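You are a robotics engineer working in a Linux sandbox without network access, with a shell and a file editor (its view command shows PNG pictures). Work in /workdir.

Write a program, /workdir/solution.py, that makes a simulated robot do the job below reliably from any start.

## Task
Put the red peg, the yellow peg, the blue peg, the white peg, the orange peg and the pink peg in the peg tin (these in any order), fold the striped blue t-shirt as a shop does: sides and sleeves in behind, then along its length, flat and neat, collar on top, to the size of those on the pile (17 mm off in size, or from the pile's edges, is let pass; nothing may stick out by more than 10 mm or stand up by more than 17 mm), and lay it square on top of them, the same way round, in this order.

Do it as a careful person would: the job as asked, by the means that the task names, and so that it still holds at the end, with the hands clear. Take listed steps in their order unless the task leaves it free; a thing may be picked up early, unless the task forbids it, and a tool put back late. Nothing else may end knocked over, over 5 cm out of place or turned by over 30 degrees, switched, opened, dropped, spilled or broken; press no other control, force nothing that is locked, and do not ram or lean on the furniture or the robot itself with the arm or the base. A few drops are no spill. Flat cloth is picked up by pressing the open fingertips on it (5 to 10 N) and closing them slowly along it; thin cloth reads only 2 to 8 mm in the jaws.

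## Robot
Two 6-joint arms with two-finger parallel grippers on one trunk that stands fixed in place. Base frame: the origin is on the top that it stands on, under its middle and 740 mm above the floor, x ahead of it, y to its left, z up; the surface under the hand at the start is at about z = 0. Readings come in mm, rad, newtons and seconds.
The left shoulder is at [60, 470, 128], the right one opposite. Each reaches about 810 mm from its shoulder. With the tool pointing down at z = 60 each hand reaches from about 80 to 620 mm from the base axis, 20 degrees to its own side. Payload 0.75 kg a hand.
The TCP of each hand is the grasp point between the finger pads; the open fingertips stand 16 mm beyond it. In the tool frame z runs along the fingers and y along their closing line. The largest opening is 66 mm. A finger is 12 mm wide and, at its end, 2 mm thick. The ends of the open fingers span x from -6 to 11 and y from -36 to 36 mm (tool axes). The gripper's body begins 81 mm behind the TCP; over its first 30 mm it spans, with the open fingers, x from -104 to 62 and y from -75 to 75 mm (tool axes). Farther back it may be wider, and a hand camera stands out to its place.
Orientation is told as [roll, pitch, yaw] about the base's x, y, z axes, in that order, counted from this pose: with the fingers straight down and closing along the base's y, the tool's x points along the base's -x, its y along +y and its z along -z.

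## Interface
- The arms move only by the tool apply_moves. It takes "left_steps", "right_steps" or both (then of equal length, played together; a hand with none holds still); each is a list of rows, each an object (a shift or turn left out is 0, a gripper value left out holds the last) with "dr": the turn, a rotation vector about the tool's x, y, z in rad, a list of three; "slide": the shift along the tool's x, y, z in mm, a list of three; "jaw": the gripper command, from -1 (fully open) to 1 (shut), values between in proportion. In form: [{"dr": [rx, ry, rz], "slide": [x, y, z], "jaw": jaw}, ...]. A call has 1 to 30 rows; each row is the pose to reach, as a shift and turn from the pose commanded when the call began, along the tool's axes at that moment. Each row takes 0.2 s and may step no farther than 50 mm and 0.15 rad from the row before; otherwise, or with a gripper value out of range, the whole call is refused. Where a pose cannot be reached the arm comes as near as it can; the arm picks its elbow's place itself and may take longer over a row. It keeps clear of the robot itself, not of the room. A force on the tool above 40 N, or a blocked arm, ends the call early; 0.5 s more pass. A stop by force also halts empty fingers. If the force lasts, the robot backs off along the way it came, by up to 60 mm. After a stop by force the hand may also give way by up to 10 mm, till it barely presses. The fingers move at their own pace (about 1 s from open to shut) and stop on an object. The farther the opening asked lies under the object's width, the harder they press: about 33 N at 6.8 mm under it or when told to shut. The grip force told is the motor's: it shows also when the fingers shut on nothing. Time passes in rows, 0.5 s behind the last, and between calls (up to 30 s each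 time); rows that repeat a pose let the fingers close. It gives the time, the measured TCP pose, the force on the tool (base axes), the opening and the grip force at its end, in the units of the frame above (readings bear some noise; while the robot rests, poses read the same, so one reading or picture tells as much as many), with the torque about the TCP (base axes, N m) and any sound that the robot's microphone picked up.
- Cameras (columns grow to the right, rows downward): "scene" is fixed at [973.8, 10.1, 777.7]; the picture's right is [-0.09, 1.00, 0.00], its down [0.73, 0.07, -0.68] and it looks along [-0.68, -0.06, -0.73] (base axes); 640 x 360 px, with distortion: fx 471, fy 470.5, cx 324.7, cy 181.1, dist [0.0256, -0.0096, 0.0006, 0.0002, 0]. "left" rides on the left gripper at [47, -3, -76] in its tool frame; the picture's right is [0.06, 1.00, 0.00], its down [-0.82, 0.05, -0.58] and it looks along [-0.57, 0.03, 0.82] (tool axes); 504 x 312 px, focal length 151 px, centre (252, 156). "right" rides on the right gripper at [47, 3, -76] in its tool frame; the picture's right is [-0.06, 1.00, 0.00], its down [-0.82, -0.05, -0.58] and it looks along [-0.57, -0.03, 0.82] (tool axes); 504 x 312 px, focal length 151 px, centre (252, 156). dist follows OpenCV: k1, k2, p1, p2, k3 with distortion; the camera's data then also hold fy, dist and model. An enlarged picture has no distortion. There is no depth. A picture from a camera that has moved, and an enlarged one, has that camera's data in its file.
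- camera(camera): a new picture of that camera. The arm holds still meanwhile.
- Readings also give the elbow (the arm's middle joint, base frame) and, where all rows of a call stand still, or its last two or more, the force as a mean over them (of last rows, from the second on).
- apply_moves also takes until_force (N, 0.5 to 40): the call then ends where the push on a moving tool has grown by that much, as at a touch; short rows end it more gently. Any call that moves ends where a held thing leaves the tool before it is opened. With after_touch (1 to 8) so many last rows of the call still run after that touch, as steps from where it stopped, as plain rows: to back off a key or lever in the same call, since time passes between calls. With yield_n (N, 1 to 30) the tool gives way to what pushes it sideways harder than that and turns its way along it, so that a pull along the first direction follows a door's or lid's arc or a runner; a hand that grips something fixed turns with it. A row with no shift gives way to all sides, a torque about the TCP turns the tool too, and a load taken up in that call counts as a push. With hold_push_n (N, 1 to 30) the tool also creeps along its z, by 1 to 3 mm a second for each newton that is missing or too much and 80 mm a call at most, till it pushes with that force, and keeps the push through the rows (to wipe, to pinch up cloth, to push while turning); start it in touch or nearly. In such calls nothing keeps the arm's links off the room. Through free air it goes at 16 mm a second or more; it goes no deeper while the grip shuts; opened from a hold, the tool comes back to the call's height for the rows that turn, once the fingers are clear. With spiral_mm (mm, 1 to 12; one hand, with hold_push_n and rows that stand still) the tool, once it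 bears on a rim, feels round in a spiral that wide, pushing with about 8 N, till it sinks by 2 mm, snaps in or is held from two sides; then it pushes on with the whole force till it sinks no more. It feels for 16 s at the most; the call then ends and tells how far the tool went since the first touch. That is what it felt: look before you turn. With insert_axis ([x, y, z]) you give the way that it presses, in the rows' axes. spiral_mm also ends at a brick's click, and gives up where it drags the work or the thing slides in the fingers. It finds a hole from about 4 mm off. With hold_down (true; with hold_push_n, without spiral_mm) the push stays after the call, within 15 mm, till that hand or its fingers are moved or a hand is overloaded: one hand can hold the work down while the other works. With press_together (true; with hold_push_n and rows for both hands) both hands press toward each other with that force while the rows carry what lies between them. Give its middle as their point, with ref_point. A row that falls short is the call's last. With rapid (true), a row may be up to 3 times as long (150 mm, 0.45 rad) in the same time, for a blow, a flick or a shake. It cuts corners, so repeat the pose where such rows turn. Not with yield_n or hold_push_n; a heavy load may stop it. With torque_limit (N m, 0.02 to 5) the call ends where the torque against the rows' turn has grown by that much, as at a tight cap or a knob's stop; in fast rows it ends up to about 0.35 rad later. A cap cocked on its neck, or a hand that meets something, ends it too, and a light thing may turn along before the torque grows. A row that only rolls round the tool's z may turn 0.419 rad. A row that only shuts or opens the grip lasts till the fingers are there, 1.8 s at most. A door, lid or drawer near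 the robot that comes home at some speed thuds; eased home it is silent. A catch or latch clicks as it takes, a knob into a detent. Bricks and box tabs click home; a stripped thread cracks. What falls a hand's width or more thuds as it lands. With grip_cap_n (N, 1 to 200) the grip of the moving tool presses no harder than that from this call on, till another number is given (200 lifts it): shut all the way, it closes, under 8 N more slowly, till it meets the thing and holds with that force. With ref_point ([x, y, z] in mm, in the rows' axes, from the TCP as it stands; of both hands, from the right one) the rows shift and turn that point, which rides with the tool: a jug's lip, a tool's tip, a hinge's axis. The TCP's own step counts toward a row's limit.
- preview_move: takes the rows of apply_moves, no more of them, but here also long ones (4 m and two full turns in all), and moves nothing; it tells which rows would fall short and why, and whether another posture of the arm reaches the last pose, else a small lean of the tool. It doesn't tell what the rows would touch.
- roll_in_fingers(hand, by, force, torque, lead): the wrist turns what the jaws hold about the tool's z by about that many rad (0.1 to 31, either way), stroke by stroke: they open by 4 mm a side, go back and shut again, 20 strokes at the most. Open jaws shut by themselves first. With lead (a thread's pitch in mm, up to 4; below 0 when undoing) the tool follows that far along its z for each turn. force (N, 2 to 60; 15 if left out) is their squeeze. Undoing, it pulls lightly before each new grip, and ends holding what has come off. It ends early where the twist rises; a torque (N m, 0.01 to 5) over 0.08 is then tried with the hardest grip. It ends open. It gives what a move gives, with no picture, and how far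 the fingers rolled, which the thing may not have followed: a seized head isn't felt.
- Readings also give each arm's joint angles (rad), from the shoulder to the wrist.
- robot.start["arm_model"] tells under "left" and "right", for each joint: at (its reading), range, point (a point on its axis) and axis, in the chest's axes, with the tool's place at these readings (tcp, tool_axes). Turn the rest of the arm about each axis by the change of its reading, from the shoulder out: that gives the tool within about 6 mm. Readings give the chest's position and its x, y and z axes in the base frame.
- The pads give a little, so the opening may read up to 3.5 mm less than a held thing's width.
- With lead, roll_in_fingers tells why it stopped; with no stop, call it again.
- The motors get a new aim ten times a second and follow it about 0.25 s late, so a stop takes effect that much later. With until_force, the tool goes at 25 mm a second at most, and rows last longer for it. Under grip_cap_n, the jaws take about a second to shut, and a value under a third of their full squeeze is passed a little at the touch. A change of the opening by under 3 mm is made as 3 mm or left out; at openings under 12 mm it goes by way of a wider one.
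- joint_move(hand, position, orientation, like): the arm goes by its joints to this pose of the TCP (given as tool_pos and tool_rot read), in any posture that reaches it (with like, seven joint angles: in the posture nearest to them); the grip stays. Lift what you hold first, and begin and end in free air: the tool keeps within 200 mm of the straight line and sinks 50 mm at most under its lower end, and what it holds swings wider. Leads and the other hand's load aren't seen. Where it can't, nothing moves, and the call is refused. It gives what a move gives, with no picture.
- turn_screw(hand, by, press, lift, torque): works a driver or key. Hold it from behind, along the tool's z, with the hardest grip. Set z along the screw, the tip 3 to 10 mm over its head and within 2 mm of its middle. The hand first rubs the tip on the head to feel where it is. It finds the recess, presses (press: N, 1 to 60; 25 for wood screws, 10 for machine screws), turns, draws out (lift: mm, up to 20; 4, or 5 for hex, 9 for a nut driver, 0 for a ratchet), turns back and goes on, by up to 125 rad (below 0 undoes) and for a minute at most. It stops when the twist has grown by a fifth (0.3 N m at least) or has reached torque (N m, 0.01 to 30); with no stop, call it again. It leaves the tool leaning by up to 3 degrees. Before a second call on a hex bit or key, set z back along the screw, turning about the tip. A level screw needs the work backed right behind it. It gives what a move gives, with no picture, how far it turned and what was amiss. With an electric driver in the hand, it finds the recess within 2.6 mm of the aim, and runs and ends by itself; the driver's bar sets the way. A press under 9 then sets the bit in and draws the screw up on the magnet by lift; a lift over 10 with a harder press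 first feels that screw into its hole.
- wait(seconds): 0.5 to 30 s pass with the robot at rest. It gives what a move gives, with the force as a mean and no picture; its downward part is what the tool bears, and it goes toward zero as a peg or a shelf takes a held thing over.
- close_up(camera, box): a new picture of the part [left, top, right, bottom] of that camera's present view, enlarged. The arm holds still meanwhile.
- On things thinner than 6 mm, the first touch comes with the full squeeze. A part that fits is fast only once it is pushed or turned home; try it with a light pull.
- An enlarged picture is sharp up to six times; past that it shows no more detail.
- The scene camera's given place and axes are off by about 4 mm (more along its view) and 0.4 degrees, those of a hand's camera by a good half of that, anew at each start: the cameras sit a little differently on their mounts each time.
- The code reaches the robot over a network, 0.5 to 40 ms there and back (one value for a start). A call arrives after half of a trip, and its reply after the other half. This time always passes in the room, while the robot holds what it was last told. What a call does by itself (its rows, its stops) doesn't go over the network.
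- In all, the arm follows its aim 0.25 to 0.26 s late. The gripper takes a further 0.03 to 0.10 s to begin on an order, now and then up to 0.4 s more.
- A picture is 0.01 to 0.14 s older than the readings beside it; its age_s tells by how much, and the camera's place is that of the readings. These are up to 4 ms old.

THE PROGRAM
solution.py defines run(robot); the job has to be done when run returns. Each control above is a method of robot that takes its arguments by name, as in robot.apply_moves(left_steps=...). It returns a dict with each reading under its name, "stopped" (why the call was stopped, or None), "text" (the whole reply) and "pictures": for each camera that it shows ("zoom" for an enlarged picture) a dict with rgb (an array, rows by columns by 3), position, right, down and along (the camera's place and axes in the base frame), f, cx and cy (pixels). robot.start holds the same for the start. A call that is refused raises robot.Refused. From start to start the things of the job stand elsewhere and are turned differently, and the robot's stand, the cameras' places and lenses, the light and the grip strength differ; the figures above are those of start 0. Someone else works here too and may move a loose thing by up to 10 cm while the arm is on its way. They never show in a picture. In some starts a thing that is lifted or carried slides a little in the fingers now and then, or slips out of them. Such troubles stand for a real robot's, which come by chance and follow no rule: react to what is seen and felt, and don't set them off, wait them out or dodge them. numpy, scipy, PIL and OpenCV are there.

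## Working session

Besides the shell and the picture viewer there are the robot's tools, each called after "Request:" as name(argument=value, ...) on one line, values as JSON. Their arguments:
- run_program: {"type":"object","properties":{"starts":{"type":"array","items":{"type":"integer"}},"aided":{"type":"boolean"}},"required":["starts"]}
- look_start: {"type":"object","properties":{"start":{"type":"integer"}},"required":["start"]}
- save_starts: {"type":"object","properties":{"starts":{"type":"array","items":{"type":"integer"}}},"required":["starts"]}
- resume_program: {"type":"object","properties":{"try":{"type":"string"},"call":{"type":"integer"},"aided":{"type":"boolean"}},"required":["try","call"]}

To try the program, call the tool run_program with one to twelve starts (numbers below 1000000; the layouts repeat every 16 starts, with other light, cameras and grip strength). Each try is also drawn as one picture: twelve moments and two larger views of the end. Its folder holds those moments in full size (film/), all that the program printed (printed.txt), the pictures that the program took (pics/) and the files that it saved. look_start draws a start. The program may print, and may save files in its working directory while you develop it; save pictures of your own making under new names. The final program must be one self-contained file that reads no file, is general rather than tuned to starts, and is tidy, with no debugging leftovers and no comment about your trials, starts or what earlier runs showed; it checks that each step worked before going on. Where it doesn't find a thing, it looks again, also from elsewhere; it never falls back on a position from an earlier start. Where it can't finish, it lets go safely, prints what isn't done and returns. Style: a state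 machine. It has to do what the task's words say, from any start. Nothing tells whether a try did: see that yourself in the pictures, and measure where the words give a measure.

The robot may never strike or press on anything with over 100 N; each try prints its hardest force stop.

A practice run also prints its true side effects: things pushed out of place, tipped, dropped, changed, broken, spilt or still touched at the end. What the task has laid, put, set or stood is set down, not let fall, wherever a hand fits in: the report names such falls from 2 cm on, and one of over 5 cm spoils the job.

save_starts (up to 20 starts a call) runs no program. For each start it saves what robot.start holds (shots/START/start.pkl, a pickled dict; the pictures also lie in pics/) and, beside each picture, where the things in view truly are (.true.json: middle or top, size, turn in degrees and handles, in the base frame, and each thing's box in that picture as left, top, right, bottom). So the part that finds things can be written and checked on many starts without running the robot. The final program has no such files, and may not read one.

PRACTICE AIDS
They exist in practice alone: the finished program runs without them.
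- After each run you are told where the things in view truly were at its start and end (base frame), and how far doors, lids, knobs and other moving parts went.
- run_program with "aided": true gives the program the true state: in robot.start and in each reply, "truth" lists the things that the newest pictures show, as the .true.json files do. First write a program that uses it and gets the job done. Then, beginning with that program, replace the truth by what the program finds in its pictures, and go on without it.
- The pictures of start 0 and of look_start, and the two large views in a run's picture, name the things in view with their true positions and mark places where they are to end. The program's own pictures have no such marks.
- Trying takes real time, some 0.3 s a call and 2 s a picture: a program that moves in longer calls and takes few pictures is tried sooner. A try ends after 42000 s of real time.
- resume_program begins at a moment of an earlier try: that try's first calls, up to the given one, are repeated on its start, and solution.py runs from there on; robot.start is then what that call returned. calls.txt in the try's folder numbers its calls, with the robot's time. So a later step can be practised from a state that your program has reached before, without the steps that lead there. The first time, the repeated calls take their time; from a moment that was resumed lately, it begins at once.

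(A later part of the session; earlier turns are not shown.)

```bash
cd /workdir/dev; ls; ls parts; wc -l parts/*; cat build.py; cat /workdir/solution.py
```

```text
__pycache__
build.py
cache
cal1.py
cal12.pkl
cal15.pkl
cal2.py
cal28.pkl
cal3.py
cal7.pkl
core.py
data.py
dry.py
dry2.py
exp23.py
hang.py
harness.py
kin.py
lib0.py
m.png
m0.png
m1.png
m2.png
mont.py
ortho.py
ov.py
parts
parts_026
prof.py
reg.py
replay.py
sag.py
shots.py
sides.py
sol_027.py
spy.py
strips.py
sub.py
t1.py
t10.py
t2.py
t3.py
t4.py
t5.py
t6.py
t7.py
t8.py
t9.py
tab.py
tmpl.py
top.py
tops.py
vw.py
10_head.py
20_arm.py
30_view.py
40_shirt.py
45_things.py
50_survey.py
52_pegs.py
55_pile.py
60_strip.py
65_fold.py
80_job.py
   84 parts/10_head.py
  231 parts/20_arm.py
  104 parts/30_view.py
   97 parts/40_shirt.py
  146 parts/45_things.py
   42 parts/50_survey.py
   69 parts/52_pegs.py
   86 parts/55_pile.py
   65 parts/60_strip.py
  141 parts/65_fold.py
  323 parts/80_job.py
 1388 total
import glob,sys
src=''.join(open(f).read() for f in sorted(glob.glob('/workdir/dev/parts/*.py')))
open('/workdir/dev/core.py','w').write(src)
if len(sys.argv)>1:
    extra=''.join('\n\n'+open('/workdir/dev/'+f).read() for f in sys.argv[1:] if f!='final')
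    open('/workdir/solution.py','w').write(src+extra)
import sys; sys.path.insert(0,'/workdir/dev')
from spy import *
STARTS=[1008,1018,1010,1012,1016,1019,1022,1009,3,12,1023,1021]
@guarded
def run(robot):
    k=STARTS.index(number()); var=['none','none','low','slip','none','low','slip','slip','none','low','none','slip'][k]; log('variant',var)
    real=core.check_hold; n=[0]
    def check_hold(rig):
        n[0]+=1; log('    hold',n[0],rig.width('left'),rig.width('right'))
        if var=='low' and n[0]==2: raise Trouble('forced')
        if var=='slip' and n[0]==3: rig.play({'right':[Step(rig.goal('right'),12.0)]}); raise Trouble('forced')
        real(rig)
    core.check_hold=check_hold
    reg=core.register
    def register(*a):
        r=reg(*a)
        if r and n[0]: log('    misfit',round(r[2],3))
        return r
    core.register=register
    def strip(job):
        rel(job.rig,job.strip.frame,'s0',job.strip.frame.point(-220,0,20),260)
    def see(job):
        if not os.path.exists('p3.top'): job.park('right'); inspect(job,'p3'); rel(job.rig,job.pile,'p3')
    hooks={'fetch_pile':strip,'check_packet':see}
    job=cloth_job(robot,hooks) if DRY else spied(robot,hooks)
    job.run(); alltruth(job.rig,'end')
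```

```bash
cd /workdir/dev; cat parts/10_head.py parts/20_arm.py
```

```text
"""Puts six pegs in their tin, folds a t-shirt and lays it on the pile."""
from collections import Counter, namedtuple

import cv2
import numpy as np
from scipy.optimize import least_squares
from scipy.spatial.transform import Rotation

# Lengths are in mm, in the base frame. A hand's pose is that of its fingertips.

UP = np.array([0.0, 0.0, 1.0])
FINGERS_DOWN = np.diag([-1.0, 1.0, -1.0])
SHOULDERS = {"left": np.array([60.0, 470.0, 128.0]), "right": np.array([60.0, -470.0, 128.0])}
UPPER_ARM, FOREARM, HAND, TIP = 305.9, 300.1, 216.0, 16.0
MOST_STRETCH = 584.0
MOST_BEND, MOST_ROLL = 2.1, 2.85       # of the wrist, in rad
FULL_OPENING = 66.0

Pose = namedtuple("Pose", "p R")
Step = namedtuple("Step", "pose opening press", defaults=(None, 0.0))


class Trouble(Exception):
    """A step of the job did not work."""


def turn(vector):
    return Rotation.from_rotvec(vector).as_matrix()


def turn_between(a, b):
    return Rotation.from_matrix(b @ a.T).as_rotvec()


def heading(degrees):
    return np.array([np.cos(np.radians(degrees)), np.sin(np.radians(degrees)), 0.0])


def bearing(vector):
    return float(np.degrees(np.arctan2(vector[1], vector[0])))


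def wrap(degrees, period=360.0):
    return (degrees + period / 2) % period - period / 2


def at(point, z):
    return np.array([point[0], point[1], z], float)


def attitude(yaw, lean=0.0, toward=None):
    """Fingers down, turned by yaw, then leaning their tips toward a bearing (default: yaw)."""
    axis = np.cross(heading(yaw if toward is None else toward), UP)
    return turn(np.radians(lean) * axis) @ turn(np.radians(yaw) * UP) @ FINGERS_DOWN


def raised(pose, by):
    return Pose(pose.p + by * UP, pose.R)


def at_height(pose, z):
    return Pose(at(pose.p, z), pose.R)


def blend(a, b, t):
    return Pose(a.p + t * (b.p - a.p), turn(t * turn_between(a.R, b.R)) @ a.R)


class Frame:
    """A place and a bearing on the table."""

    def __init__(self, origin, yaw):
        self.origin, self.yaw = at(origin, 0.0), float(yaw)
        self.u, self.v = heading(yaw), heading(yaw + 90)

    def point(self, u, v, z=0.0):
        return self.origin + u * self.u + v * self.v + z * UP

    def local(self, points):
        d = np.asarray(points, float)[..., :2] - self.origin[:2]
        return np.stack([d @ self.u[:2], d @ self.v[:2]], -1)

    def moved(self, u=0.0, v=0.0, yaw=0.0):
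        return Frame(self.point(u, v), self.yaw + yaw)


# ---------------------------------------------------------------- the arms

class Arm:
    """One arm's model: the errors of its readings, its sag and its friction."""

    COMPLIANCE = np.array([9.2, 6.5, 8.6, 15.0, 18.0, 50.0]) * 1e-6     # rad per N mm
    FRICTION = np.array([4.0, 11.0, 10.0, 3.0, 3.0, 6.0]) * 1e-3        # rad of lag

    def __init__(self, side):
        self.side, self.shoulder = side, SHOULDERS[side]
        self.offsets, self.shift, self.mount = np.zeros(6), np.zeros(3), np.zeros(6)
        self.lag = np.zeros(6)
        self.trim = np.zeros(6)
        self.aim = self.goal = None

    def skeleton(self, pose):
        """The six joint axes and a point on each, elbow up."""
        wrist = pose.p - HAND * pose.R[:, 2]
        span = wrist - self.shoulder
        length = min(np.linalg.norm(span), UPPER_ARM + FOREARM - 1.0)
        out = heading(bearing(span))
        rise = np.arctan2(span[2], span @ out) + np.arccos(
            (UPPER_ARM ** 2 + length ** 2 - FOREARM ** 2) / (2 * UPPER_ARM * length))
        elbow = self.shoulder + UPPER_ARM * (np.cos(rise) * out + np.sin(rise) * UP)
        across, along = np.cross(UP, out), (wrist - elbow) / np.linalg.norm(wrist - elbow)
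        pitch = np.cross(along, pose.R[:, 2])
        pitch /= max(np.linalg.norm(pitch), 1e-6)
        return (np.array([UP, across, across, along, pitch, pose.R[:, 2]]),
                np.array([self.shoulder, self.shoulder, elbow, wrist, wrist, wrist]))

    def jacobian(self, pose, point=None):
        axes, pivots = self.skeleton(pose)
        return np.hstack([np.cross(axes, (pose.p if point is None else point) - pivots), axes]).T

    def bent(self, pose, angles):
        """The pose after each joint has turned by a further small angle."""
        p, R = pose
        for axis, pivot, angle in list(zip(*self.skeleton(pose), angles))[::-1]:
            step = turn(axis * angle)
            p, R = pivot + step @ (p - pivot), step @ R
        return Pose(p, R)

    def stretch(self, pose):
        return np.linalg.norm(pose.p - HAND * pose.R[:, 2] - self.shoulder)

    def wrist(self, pose):
        """How far the wrist is bent, and how far it is rolled."""
        along, pitch, fingers = self.skeleton(pose)[0][3:]
        return np.arccos(np.clip([along @ fingers, pitch @ pose.R[:, 1]], -1, 1))

    def within_reach(self, pose):
        """The pose, with the fingers turned away from the shoulder as far as arm and wrist demand."""
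        span = pose.p - self.shoulder
        length = np.linalg.norm(span)
        allowed = np.arccos(np.clip((length ** 2 + HAND ** 2 - MOST_STRETCH ** 2) / (2 * HAND * length), -1, 1))
        excess = np.arccos(np.clip(pose.R[:, 2] @ span / length, -1, 1)) - allowed
        axis = np.cross(pose.R[:, 2], span)
        axis /= np.linalg.norm(axis)
        pose = Pose(pose.p, turn(max(excess, 0.0) * axis) @ pose.R)
        for _ in range(3):
            pose = Pose(pose.p, turn(max(self.wrist(pose)[0] - MOST_BEND, 0.0) * axis) @ pose.R)
        return pose

    def truly(self, read):
        p, R = self.bent(read, self.offsets)
        return Pose(p + self.shift, R)

    def as_read(self, true):
        read = true
        for _ in range(3):
            p, R = self.truly(read)
            read = Pose(read.p + true.p - p, true.R @ R.T @ read.R)
        return read

    def camera(self, read, view):
        """A view of this hand's camera, put where the camera truly is."""
        true = self.truly(read)
        back = true.R @ read.R.T
        position = true.p + back @ (view.position - read.p) + true.R @ self.mount[:3]
        return view.placed(position, turn(true.R @ self.mount[3:]) @ back @ view.axes)

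    def sag(self, pose):
        axes, pivots = self.skeleton(pose)
        lever = lambda joint, arm: -axes[joint] @ np.cross(arm, UP)
        upper, fore, hand = pivots[2] - pivots[1], pivots[3] - pivots[2], 100 * pose.R[:, 2]
        return 1e-6 * np.array([
            0.0,
            2000 + 42.4 * lever(1, upper) + 23.7 * lever(1, fore) + 45 * lever(1, hand),
            4500 + 7.0 * lever(2, fore) + 62 * lever(2, hand),
            180 * lever(3, hand), 90 * lever(4, hand), 0.0])

    def advance(self, step):
        """The pose to command so that the fingertips come to this step's pose and press."""
        pose = self.within_reach(step.pose)
        read = self.as_read(pose)
        jacobian = self.jacobian(read)
        way = np.r_[pose.p - self.goal.p, turn_between(self.goal.R, pose.R)]
        rates = np.linalg.solve(jacobian.T @ jacobian + 1e-3 * np.eye(6), jacobian.T @ way)
        self.lag = np.clip(self.lag + rates / 0.006, -1.0, 1.0)
        self.goal = pose
        load = self.COMPLIANCE * (jacobian[:3].T @ (-step.press * UP))
        p, R = self.bent(read, self.FRICTION * self.lag - self.sag(read) + load)
        return Pose(p + self.trim[:3], turn(self.trim[3:]) @ R)


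def as_row(origin, pose, opening):
    row = {"slide": (origin.R.T @ (pose.p - origin.p)).tolist(),
           "dr": Rotation.from_matrix(origin.R.T @ pose.R).as_rotvec().tolist()}
    if opening is not None:
        row["jaw"] = float(np.clip(1 - 2 * opening / FULL_OPENING, -1, 1))
    return row


class Rig:
    """Moves the hands through true poses and takes their pictures."""

    def __init__(self, robot):
        self.robot, self.reply = robot, robot.start
        self.arms = {side: Arm(side) for side in SHOULDERS}
        for side in self.arms:
            self.resync(side)

    def read(self, side):
        R = Rotation.from_euler("xyz", self.reply[side + "_tool_rot"]).as_matrix() @ FINGERS_DOWN
        return Pose(np.array(self.reply[side + "_tool_pos"], float) + TIP * R[:, 2], R)

    def pose(self, side):
        return self.arms[side].truly(self.read(side))

    def goal(self, side):
        return self.arms[side].goal

    def width(self, side):
        return float(self.reply[side + "_gripper_width"])

    def resync(self, side):
        """Works the commanded pose out of the readings, where it is not known."""
        arm, read = self.arms[side], self.read(side)
        axes, pivots = arm.skeleton(read)
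        torques = np.cross(axes, pivots[3] - pivots) @ np.array(self.reply[side + "_contact_force"])
        arm.aim = arm.bent(read, -arm.sag(read) - arm.COMPLIANCE * torques)
        arm.goal = arm.truly(read)

    def jump(self, side, pose):
        """Goes by the joints to a pose in free air; the commanded pose is then known exactly."""
        arm = self.arms[side]
        arm.trim[:] = 0.0
        before, aim = arm.goal, arm.advance(Step(pose))
        angles = Rotation.from_matrix(aim.R @ FINGERS_DOWN).as_euler("xyz")
        try:
            self.reply = self.robot.joint_move(
                hand=side, position=(aim.p - TIP * aim.R[:, 2]).tolist(), orientation=angles.tolist(),
                like=[0.0, 0.0, 0.0, 1.5, 0.0, 1.4, 0.0])
        except self.robot.Refused:
            arm.goal = before
            raise
        arm.aim = aim
        if self.reply["stopped"]:
            self.resync(side)
            raise Trouble(f"the {side} arm was stopped: {self.reply['stopped']}")

    def play(self, paths, **options):
        """Plays one list of steps for each hand, all of one length, a step to a row where it fits."""
        tool = lambda aim: Pose(aim.p - TIP * aim.R[:, 2], aim.R)
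        arms = [self.arms[side] for side in paths]
        rows = [[(tool(arm.aim), None) for arm in arms]]
        for steps in zip(*paths.values()):
            before = [pose for pose, _ in rows[-1]]
            for arm, step in zip(arms, steps):
                arm.aim = arm.advance(step)
            count = int(max(max(np.linalg.norm(tool(arm.aim).p - pose.p) / 48,
                                np.linalg.norm(turn_between(pose.R, arm.aim.R)) / 0.14)
                            for arm, pose in zip(arms, before))) + 1
            rows += [[(blend(pose, tool(arm.aim), (i + 1) / count), step.opening)
                      for arm, pose, step in zip(arms, before, steps)] for i in range(count)]
        for first in range(0, len(rows) - 1, 30):
            origins, *batch = rows[first:first + 31]
            steps = {side + "_steps": [as_row(origins[i][0], *row[i]) for row in batch]
                     for i, side in enumerate(paths)}
            self.reply = self.robot.apply_moves(**steps, **options)
            if self.reply["stopped"]:
                for side in paths:
                    self.resync(side)
                if "until_force" in options:
                    return
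                raise Trouble(f"a move was stopped: {self.reply['stopped']}")
        if any(np.linalg.norm(self.pose(side).p - self.goal(side).p) > 35 + 5 * steps[-1].press
               for side, steps in paths.items()):
            for side in paths:
                self.resync(side)
            raise Trouble("a hand fell short of its goal")

    def line(self, routes, pace=30.0):
        """Steps along straight legs between each hand's waypoints, the hands keeping time."""
        last = {side: self.goal(side) for side in routes}
        paths = {side: [] for side in routes}
        for leg in zip(*routes.values()):
            ends = {side: end if isinstance(end, Step) else Step(end) for side, end in zip(routes, leg)}
            count = max(max(np.linalg.norm(end.pose.p - last[side].p) / pace,
                            np.linalg.norm(turn_between(last[side].R, end.pose.R)) / 0.11)
                        for side, end in ends.items())
            count = max(1, int(np.ceil(count)))
            for side, end in ends.items():
                paths[side] += [end._replace(pose=blend(last[side], end.pose, (i + 1) / count))
                                for i in range(count)]
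                last[side] = end.pose
        return paths

    def go(self, routes, pace=30.0, **options):
        self.play(self.line(routes, pace), **options)

    def travel(self, side, pose):
        """Goes to a pose in free air: by the joints, or else up, across and down."""
        try:
            self.jump(side, pose)
        except self.robot.Refused:
            here = self.goal(side)
            self.go({side: [raised(end, max(0.0, 190.0 - end.p[2])) for end in (here, pose)] + [pose]}, pace=45)

    def picture(self, camera, box=None):
        """A new picture, or an enlarged part of one, with the camera's place as it is told."""
        if box is None:
            return View(self.robot.camera(camera=camera)["pictures"][camera],
                        past_fingers(self.width(camera)) if camera in self.arms else None)
        return View(self.robot.close_up(camera=camera, box=[int(b) for b in box])["pictures"]["zoom"])

    def look(self, side, box=None):
        """A new picture of a hand's camera, from where that truly is."""
        return self.arms[side].camera(self.read(side), self.picture(side, box))
```

```bash
cd /workdir/dev; cat parts/30_view.py parts/40_shirt.py parts/45_things.py parts/50_survey.py
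```

```text
# ---------------------------------------------------------------- pictures

class View:
    """A picture, its camera and the part of it that the fingers leave free."""

    def __init__(self, picture, free=None):
        self.picture, self.free = picture, free
        self.rgb = np.ascontiguousarray(picture["rgb"])
        self.position = np.array(picture["position"], float)
        self.axes = np.stack([picture["right"], picture["down"], picture["along"]], 1).astype(float)
        self.focal = np.array([picture["f"], picture.get("fy", picture["f"])], float)
        self.centre = np.array([picture["cx"], picture["cy"]], float) - 0.5
        self.dist = picture.get("dist")

    def placed(self, position, axes):
        view = View(self.picture, self.free)
        view.position, view.axes = position, axes
        return view

    def project(self, points):
        local = (np.asarray(points, float) - self.position) @ self.axes
        depth = np.maximum(local[..., 2], 1e-3)
        x, y = np.clip(local[..., 0] / depth, -3, 3), np.clip(local[..., 1] / depth, -3, 3)
        if self.dist is not None:
            k1, k2, p1, p2, k3 = self.dist[:5]
            r2 = np.minimum(x * x + y * y, 2.0)
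            gain = 1 + r2 * (k1 + r2 * (k2 + r2 * k3))
            x, y = (x * gain + 2 * p1 * x * y + p2 * (r2 + 2 * x * x),
                    y * gain + 2 * p2 * x * y + p1 * (r2 + 2 * y * y))
        pixels = np.stack([x, y], -1) * self.focal + self.centre
        return np.where(local[..., 2:] > 5, pixels, -99.0)

    def sample(self, image, points):
        """An image's values at these points in space, and where they are seen."""
        pixels = self.project(points).astype(np.float32)
        free = np.ones(image.shape[:2], np.float32) if self.free is None else self.free
        warp = lambda source: cv2.remap(source, pixels[..., 0], pixels[..., 1], cv2.INTER_LINEAR)
        return warp(image), warp(free) > 0.99


def past_fingers(opening):
    """The part of a hand's picture that the fingers leave free."""
    free = np.ones((312, 504), np.float32)
    finger = np.array([[206, 116], [207, 145], [160, 312], [0, 312], [0, 147], [70, 140], [130, 139]])
    finger[:, 0] += (np.array([0.7, 0.7, 1.7, 0, 0, 0.7, 0.7]) * (FULL_OPENING - opening)).astype(int)
    cv2.fillPoly(free, [finger], 0.0)
    cv2.fillPoly(free, [np.c_[504 - finger[:, 0], finger[:, 1]]], 0.0)
    return cv2.erode(free, np.ones((7, 7), np.uint8))


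def blue_and_wood(rgb):
    """How far each pixel is blue cloth, and how far wood; white is neither."""
    rgb = rgb.astype(np.float32)
    chroma = (rgb[..., 2] - rgb[..., 0]) / (rgb.sum(2) + 30)
    return np.dstack([np.clip((chroma - 0.02) / 0.14, 0, 1), np.clip((-chroma - 0.05) / 0.05, 0, 1)])


class Sheet:
    """A grid of points on a level plane: rows go along a frame's u, columns along its v."""

    def __init__(self, frame, u_range, v_range, step, z):
        self.frame, self.step, self.corner = frame, step, np.array([u_range[0], v_range[0]], float)
        self.u, self.v = np.meshgrid(np.arange(*u_range, step), np.arange(*v_range, step), indexing="ij")
        self.points = frame.origin + self.u[..., None] * frame.u + self.v[..., None] * frame.v + z * UP

    def draw(self, outline):
        """The share of each cell that a polygon, given in the frame, covers."""
        fine = np.zeros((4 * self.u.shape[0], 4 * self.u.shape[1]), np.uint8)
        cells = ((np.asarray(outline, float) - self.corner) / self.step * 4 + 1.5)[:, ::-1]
        cv2.fillPoly(fine, [np.round(cells * 16).astype(np.int32)], 255, shift=4)
        return cv2.resize(fine, self.u.shape[::-1], interpolation=cv2.INTER_AREA).astype(np.float32) / 255


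def register(view, sheet, pattern, usable):
    """The camera pose from which a picture fits a pattern on the table, and how sure that is."""
    image, start = blue_and_wood(view.rgb), view
    for blur in (24, 24, 18, 18, 12, 12, 12, 6, 6, 6, 3, 3, 3, 2, 2, 2):
        seen, known = view.sample(image, sheet.points)
        rays = sheet.points - view.position
        distance = np.linalg.norm(rays, axis=2)
        steepness = -rays[..., 2] / distance
        known = (known & usable & (steepness > 0.3)).astype(np.float32)
        smooth = lambda a: cv2.GaussianBlur(a, (0, 0), blur / sheet.step)
        cover = smooth(known)[..., None] + 1e-6
        a, b = smooth(seen * known[..., None]) / cover, smooth(pattern * known[..., None]) / cover
        du, dv = np.gradient((a + b) / (2 * sheet.step), axis=(0, 1))
        used = (known > 0) & (cover[..., 0] > 0.7) & ((du ** 2 + dv ** 2).sum(2) > 1e-6)
        if used.sum() < 300:
            return None
        ray = rays[used]
        slope = du[used][..., None] * sheet.frame.u + dv[used][..., None] * sheet.frame.v
        slope[..., 2] = -np.einsum("nck,nk->nc", slope, ray) / ray[:, 2:]
        jacobian = np.concatenate([slope, np.cross(ray[:, None], slope)], 2).reshape(-1, 6)
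        misfit = (a - b)[used]
        weight = (steepness[used] * 250 / np.maximum(distance[used], 200))[:, None] ** 2
        weight = (weight / (1 + (misfit / 0.25) ** 2)).ravel()
        information = jacobian.T @ (jacobian * weight[:, None])
        prior = np.diag([15.0 ** -2] * 3 + [0.08 ** -2] * 3) * 0.04 * (blur / sheet.step) ** 2
        moved = np.r_[view.position - start.position, turn_between(start.axes, view.axes)]
        change = np.linalg.solve(information + prior, jacobian.T @ (misfit.ravel() * weight) - prior @ moved)
        view = view.placed(view.position + change[:3], turn(change[3:]) @ view.axes)
    return view, information, float(np.sqrt(np.mean(misfit ** 2)))


# ---------------------------------------------------------------- the open shirt

# The shirt's frame: the origin is in the middle of the hem, u runs from the collar to the hem.
HALF_OUTLINE = np.array([[0, 166.5], [-260, 167.5], [-261.5, 170], [-249, 204], [-337, 259], [-341, 259.5],
                         [-346, 255], [-403, 157], [-436, 71], [-441, 64], [-450, 54.5], [-441, 39],
                         [-436.5, 20], [-435, 0]])
OUTLINE = np.vstack([HALF_OUTLINE, HALF_OUTLINE[-2::-1] * [1, -1]])
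STRIPES, STRIPE_WIDTH, STRIPE_REACH = -141.5 - 28.1 * np.arange(7), 14.7, 131.5
CLOTH_TOP = 2.5
FLAT, RUMPLED = 0.16, 0.3       # how badly a picture of the open shirt may fit its pattern


def shirt_pattern(frame, step=2.0):
    """A sheet round the open shirt, what blue_and_wood gives on it, and the part worth comparing."""
    sheet = Sheet(frame, (-490, 40), (-300, 300), step, CLOTH_TOP)
    cloth = sheet.draw(OUTLINE)
    half = np.array([[-1, -1], [-1, 1], [1, 1], [1, -1]]) * [STRIPE_WIDTH / 2, STRIPE_REACH]
    white = sum(sheet.draw(half + [u, 0]) for u in STRIPES)
    near = cv2.dilate(cloth, np.ones((int(50 / step),) * 2, np.uint8)) > 0.5
    return sheet, np.dstack([cloth - white, 1 - cloth]), near


def find_open_shirt(view):
    """The frame of the open shirt in a picture and how well it fits (0 to 1), by trying all turns."""
    table = Sheet(Frame((0, 0), 0), (-200, 1000), (-700, 1000), 5.0, CLOTH_TOP)
    image, known = view.sample(blue_and_wood(view.rgb), table.points)
    image = (image[..., 0] - image[..., 1]) * known

    def match(yaw):
        sheet = Sheet(Frame((0, 0), 0), (-360, 360), (-360, 360), table.step, 0)
        spin = turn(np.radians(yaw) * UP)[:2, :2].T
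        cloth = sheet.draw((OUTLINE + [225, 0]) @ spin)
        half = np.array([[-1, -1], [-1, 1], [1, 1], [1, -1]]) * [STRIPE_WIDTH / 2, STRIPE_REACH]
        white = sum(sheet.draw((half + [u + 225, 0]) @ spin) for u in STRIPES)
        rim = cv2.dilate(cloth, np.ones((13, 13), np.uint8)) - cloth
        mask = cloth - 1.5 * white - rim
        _, score, _, (column, row) = cv2.minMaxLoc(cv2.matchTemplate(image, mask, cv2.TM_CCORR))
        middle = table.corner - sheet.corner + table.step * np.array([row, column])
        return score / (cloth - white + rim).sum(), yaw, tuple(middle)

    yaw = max(match(yaw) for yaw in np.arange(-180.0, 180.0, 6.0))[1]
    score, yaw, middle = max(match(yaw + d) for d in np.arange(-4.0, 4.1, 1.0))
    return Frame(middle, yaw).moved(225), score


def frame_seen_from(frame, view, fitted):
    """Where a frame lies if a camera stands as in view, given that it fits the frame from fitted."""
    points = []
    for point in (frame.point(-225 + u, v, CLOTH_TOP) for u in (-150, 150) for v in (-120, 120)):
        ray = view.axes @ fitted.axes.T @ (point - fitted.position)
        points.append(view.position + ray * (CLOTH_TOP - view.position[2]) / ray[2])
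    along = points[2] + points[3] - points[0] - points[1]
    across = points[1] + points[3] - points[0] - points[2]
    return Frame(np.mean(points, 0), bearing(along + np.cross(across, UP))).moved(225)


def locate_open_shirt(view, most_misfit=RUMPLED):
    """The frame of the open shirt, or None if the picture does not show it so."""
    frame, score = find_open_shirt(view)
    fit = register(view, *shirt_pattern(frame)) if score > 0.35 else None
    return frame_seen_from(frame, view, fit[0]) if fit is not None and fit[2] < most_misfit else None


Sighting = namedtuple("Sighting", "side read told fitted information")


def calibrate(rig, sightings, shirt):
    """Fits both arms' errors and the shirt's place to the sightings; gives the shirt and the misfits."""
    spread = np.r_[np.tile(np.r_[np.radians([1.2, 0.6, 0.9, 3.0, 1.6, 1.6]), [2.5] * 3,
                                 [2.0] * 3, np.radians([0.3] * 3)], 2), 7.0, 7.0, np.radians(0.6)]
    floor = np.diag([0.7 ** 2] * 3 + [np.radians(0.12) ** 2] * 3)
    middle, x = shirt.point(-225, 0), np.zeros(len(spread))
    for _ in range(5):
        normal, gradient, misfits = np.diag(spread ** -2), -x / spread ** 2, []
        spin = turn(x[32] * UP)
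        for s in sightings:
            arm, block = rig.arms[s.side], 15 * list(rig.arms).index(s.side)
            position = middle + spin @ (s.fitted.position - middle) + at(x[30:], 0)
            expected = arm.camera(s.read, s.told)
            error = np.r_[position - expected.position, turn_between(expected.axes, spin @ s.fitted.axes)]
            jacobian = np.zeros((6, len(x)))
            jacobian[:, block:block + 6] = arm.jacobian(s.read, s.told.position)
            jacobian[:3, block + 6:block + 9] = np.eye(3)
            jacobian[:3, block + 9:block + 12] = jacobian[3:, block + 12:block + 15] = s.read.R
            jacobian[:2, 30:32] = -np.eye(2)
            jacobian[:, 32] = -np.r_[np.cross(UP, position - middle), UP]
            weight = np.linalg.inv(floor + 4.0 * np.linalg.inv(s.information))
            misfits.append(float(error @ weight @ error))
            weight /= 1 + misfits[-1] / 60
            normal += jacobian.T @ weight @ jacobian
            gradient += jacobian.T @ weight @ error
        x += np.linalg.solve(normal, gradient)
        for arm, values in zip(rig.arms.values(), (x[:15].copy(), x[15:30].copy())):
            arm.offsets, arm.shift, arm.mount = values[:6], values[6:9], values[9:]
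    return Frame(middle[:2] + x[30:32], shirt.yaw + np.degrees(x[32])).moved(225), misfits


# ---------------------------------------------------------------- pegs, tin and pile

def tints(view):
    """Each pixel's lightness, redness and blueness, as logs of ratios to those of the table."""
    logs = np.log(view.rgb.astype(np.float32) + 8)
    image = np.dstack([logs.max(2), logs[..., 0] - logs[..., 1], logs[..., 2] - logs[..., 1]])
    light, red, blue = np.moveaxis(image, 2, 0)
    wood = (light > 4.7) & (red > -0.02) & (red < 0.4) & (blue < -0.15) & (blue > -0.7)
    if wood.sum() < 200:
        raise Trouble("a picture shows none of the table")
    return image - np.median(image[wood], 0)


COLOURS = {
    "red": lambda light, red, blue: (red > 0.42) & (blue > -0.12) & (blue < 0.42),
    "yellow": lambda light, red, blue: (blue < -0.2 - 2.2 * red) & (blue < -0.1) & (abs(red + 0.03) < 0.16) & (light > -1.2),
    "blue": lambda light, red, blue: (blue > 0.5) & (red < -0.23) & (light > -1.3),
    "white": lambda light, red, blue: (blue > 0.17) & (blue < 0.45) & (red < -0.06) & (light > -0.7),
    "orange": lambda light, red, blue: (red > 0.19) & (blue < np.minimum(-0.02, 0.45 - 1.5 * red)) & (light > -1.0),
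    "pink": lambda light, red, blue: (red > 0.02) & (blue > 0.25 + 0.3 * red) & (light > -1.0),
    "green": lambda light, red, blue: (red < -0.23) & (blue < 0.12) & (light > -2.0),
    "cream": lambda light, red, blue: (blue > 0.13) & (blue < 0.45) & (red < -0.04) & (light > -0.55),
    "cloth": lambda light, red, blue: (blue > 0.3) & (red < -0.12) & (light > -1.6),
    "wood": lambda light, red, blue: (abs(blue + 2.2 * red) < 0.22) & (blue > -0.3) & (blue < 0.15) & (light > -0.9),
    "dark": lambda light, red, blue: light < -1.1,
}
PEGS = ("red", "yellow", "blue", "white", "orange", "pink")


def prism(quarter, heights):
    return np.array([[su * u, sv * v, z] for u, v in quarter for su in (-1, 1) for sv in (-1, 1) for z in heights], float)


# A peg's and the tin's u runs along their length; the pile's from the collar to the fold.
PEG = prism([(40, 8)], (1, 16))
TIN = prism([(85, 55), (82, 62), (75, 65)], (1, 50))
PILE = np.array([[u, side * v, 33.0] for side in (-1, 1)
                 for u, v in ((-110, 50), (-94, 86), (-86, 91), (0, 90), (95, 86), (107, 80), (110, 68))])
PILE_LENGTH, PILE_WIDTH, PILE_TOP = 229.0, 189.0, 42.0


class Plan:
    """What a view shows on a sheet, sorted by colour."""

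    def __init__(self, view, sheet):
        image, known = view.sample(tints(view), sheet.points)
        self.view, self.sheet, self.known = view, sheet, known
        self.tints = np.moveaxis(image, 2, 0)

    def where(self, colour):
        return COLOURS[colour](*self.tints) & self.known

    def disc(self, width):
        return cv2.getStructuringElement(cv2.MORPH_ELLIPSE, (int(width / self.sheet.step) | 1,) * 2)

    def grown(self, mask, by):
        return cv2.dilate(mask.astype(np.uint8), self.disc(2 * by + 1)) > 0

    def blobs(self, mask, least, most, bridge, speck):
        """The mask's patches with an area in these bounds, gaps bridged and specks dropped."""
        mask = cv2.morphologyEx(mask.astype(np.uint8), cv2.MORPH_CLOSE, self.disc(bridge))
        _, labels, stats, _ = cv2.connectedComponentsWithStats(cv2.morphologyEx(mask, cv2.MORPH_OPEN, self.disc(speck)))
        areas = stats[:, cv2.CC_STAT_AREA] * self.sheet.step ** 2
        return [labels == i for i in np.flatnonzero((areas > least) & (areas < most)) if i > 0]

    def fit(self, blob, solid, yaws, hidden):
        """The misfit and the frame of the solid whose silhouette bounds a blob best."""
        eye, level = self.view.position, self.sheet.points[0, 0, 2]
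        rim = blob & self.grown(~blob, self.sheet.step)
        points = self.sheet.points[rim]
        ways = np.array([heading(angle) for angle in range(0, 360, 10)])
        seen = ~self.grown(hidden, 3.0)[rim][np.argmax(points @ ways.T, 0)]
        if seen.sum() < 14:
            return np.inf, None
        ways = ways[seen]
        reach = (points @ ways.T).max(0) + self.sheet.step / 2

        def misfits(x):
            rays = at(x, 0) + solid @ turn(np.radians(x[2]) * UP).T - eye
            return ((eye + rays * (level - eye[2]) / rays[:, 2:]) @ ways.T).max(0) - reach

        best = min((least_squares(misfits, [*points.mean(0)[:2], yaw], loss="cauchy", f_scale=3.0, max_nfev=25)
                    for yaw in yaws), key=lambda result: result.cost)
        return float(np.mean(np.abs(best.fun))), Frame(best.x, best.x[2])


def around(point, reach, step, z):
    return Sheet(Frame(point, 0), (-reach, reach), (-reach, reach), step, z)


def facing_like(frame, yaw):
    """The frame, turned by half a turn if that brings it nearer to a bearing."""
    return frame and Frame(frame.origin, yaw + wrap(frame.yaw - yaw, 180.0))


def find_peg(plan, colour, shirt, ruled_out=()):
    """The frame of the peg of this colour on the table, or None."""
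    cloth = plan.grown(plan.sheet.draw(plan.sheet.frame.local([shirt.point(*p) for p in OUTLINE])) > 0, 6.0)
    tin = plan.grown(sum(plan.blobs(plan.where("green"), 300, np.inf, 3.0, 5.0), np.zeros(cloth.shape)), 10.0)
    hidden = ~plan.known | (cloth & (colour in ("blue", "white"))) | (tin & (colour == "yellow"))
    own, wood = plan.where(colour) & ~hidden, plan.where("wood")
    shaded = plan.grown(own, 7.0) & ~(wood | cloth | tin | hidden)
    found = [(7.0, None)]
    for blob in plan.blobs(own | shaded, 450, 5000, 9.0, 5.0):
        ring = plan.grown(blob, 22.0) & ~plan.grown(blob, 6.0) & plan.known & ~(cloth | tin)
        share = own[blob].mean()
        if share > 0.2 and (ring.sum() == 0 or wood[ring].mean() > 0.58):
            misfit, peg = plan.fit(blob, PEG, (0, 45, 90, 135), hidden)
            if peg is not None and all(np.linalg.norm(peg.origin - place) > 12 for place in ruled_out):
                found.append((misfit + 3.0 * (1 - share), peg))
    return min(found, key=lambda fit: fit[0])[1]


def find_tin(plan):
    green = plan.where("green")
    hidden = plan.grown(~plan.known, 6.0) | (plan.where("dark") & ~plan.grown(green, 1.0))
    blobs = plan.blobs(green, 1500, 70000, 9.0, 9.0)
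    if not blobs:
        return None
    largest = max(blobs, key=np.sum)
    whole = sum(blob for blob in blobs if (plan.grown(blob, 40.0) & largest).any()) > 0
    misfit, tin = plan.fit(whole, TIN, (0, 45, 90, 135), hidden)
    return tin if misfit < 6.0 else None


def find_pile(plan, yaw):
    """The frame of the pile with its cream shirt on top, turned about as given, or None."""
    hidden = ~plan.known | plan.where("dark")
    fits = [plan.fit(blob, PILE, (yaw - 40, yaw, yaw + 40), hidden)
            for blob in plan.blobs(plan.where("cream"), 15000, 50000, 7.0, 19.0)]
    return facing_like(min(fits + [(5.0, None)], key=lambda fit: fit[0])[1], yaw)


def find_loaded_pile(plan, yaw):
    """The same with the striped shirt on top, whose stripes tell how it is turned."""
    stripes = plan.where("cream")
    du, dv = np.gradient(cv2.GaussianBlur(stripes.astype(np.float32), (0, 0), 2.0))
    for blob in plan.blobs(plan.where("cloth") | stripes, 25000, 70000, 9.0, 19.0):
        across = np.angle(np.sum((du + 1j * dv)[~plan.grown(~blob, 15.0)] ** 2), True) / 2
        frame = facing_like(plan.sheet.frame.moved(yaw=across), yaw)
        spots = frame.local(plan.sheet.points[blob])
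        if (np.abs(np.ptp(spots, axis=0) - (PILE_LENGTH, PILE_WIDTH)) < 60).all():
            return frame.moved(*(spots.min(0) + spots.max(0)) / 2)
    return None


# ---------------------------------------------------------------- finding the bearings

PARKED = {"left": Pose(np.array([300.0, 560.0, 230.0]), attitude(0)),
          "right": Pose(np.array([300.0, -500.0, 230.0]), attitude(0))}
LENS = np.array([47.0, 0.0, -92.0])      # a hand's camera, from its fingertips


def viewpoint(arm, target, height, yaw, lean=0.0):
    """The pose that shows a target in the free part of the hand's picture, from this far above it."""
    R = attitude(yaw, lean)
    for _ in range(8):
        gaze = R @ [-0.16, 0.0, 1.0]
        pose = Pose(target + gaze * height / gaze[2] - R @ LENS, R)
        R = blend(pose, arm.within_reach(pose), 0.5).R
    return pose


def sight_shirt(rig, side, shirt):
    """Takes pictures of the open shirt from several poses of one hand and registers them."""
    arm, pattern, sightings = rig.arms[side], shirt_pattern(shirt), []
    near = 40.0 if side == "left" else -80.0
    for u, v, z, spin, lean in ((-240, near, 200, 0, 0), (-290, near, 150, 75, 0), (-180, near, 130, 30, 25),
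                                (-160, near, 170, -40, 0), (-250, near, 130, -90, 0), (-300, near, 110, -30, 20)):
        target = shirt.point(u, v)
        toward = bearing(target - arm.shoulder)
        for angle in np.arange(lean, 50.0, 3.0):
            R = attitude(toward + spin, angle, toward)
            gaze = R @ [-0.2, 0.0, 1.0]
            pose = Pose(target + gaze * z / gaze[2], R)
            if arm.stretch(pose) < MOST_STRETCH - 10:
                break
        try:
            rig.jump(side, pose)
        except rig.robot.Refused:
            continue
        told = rig.picture(side)
        fit = register(told, *pattern)
        if fit is not None and fit[2] < RUMPLED:
            sightings.append(Sighting(side, rig.read(side), told, fit[0], fit[1]))
    return sightings
```

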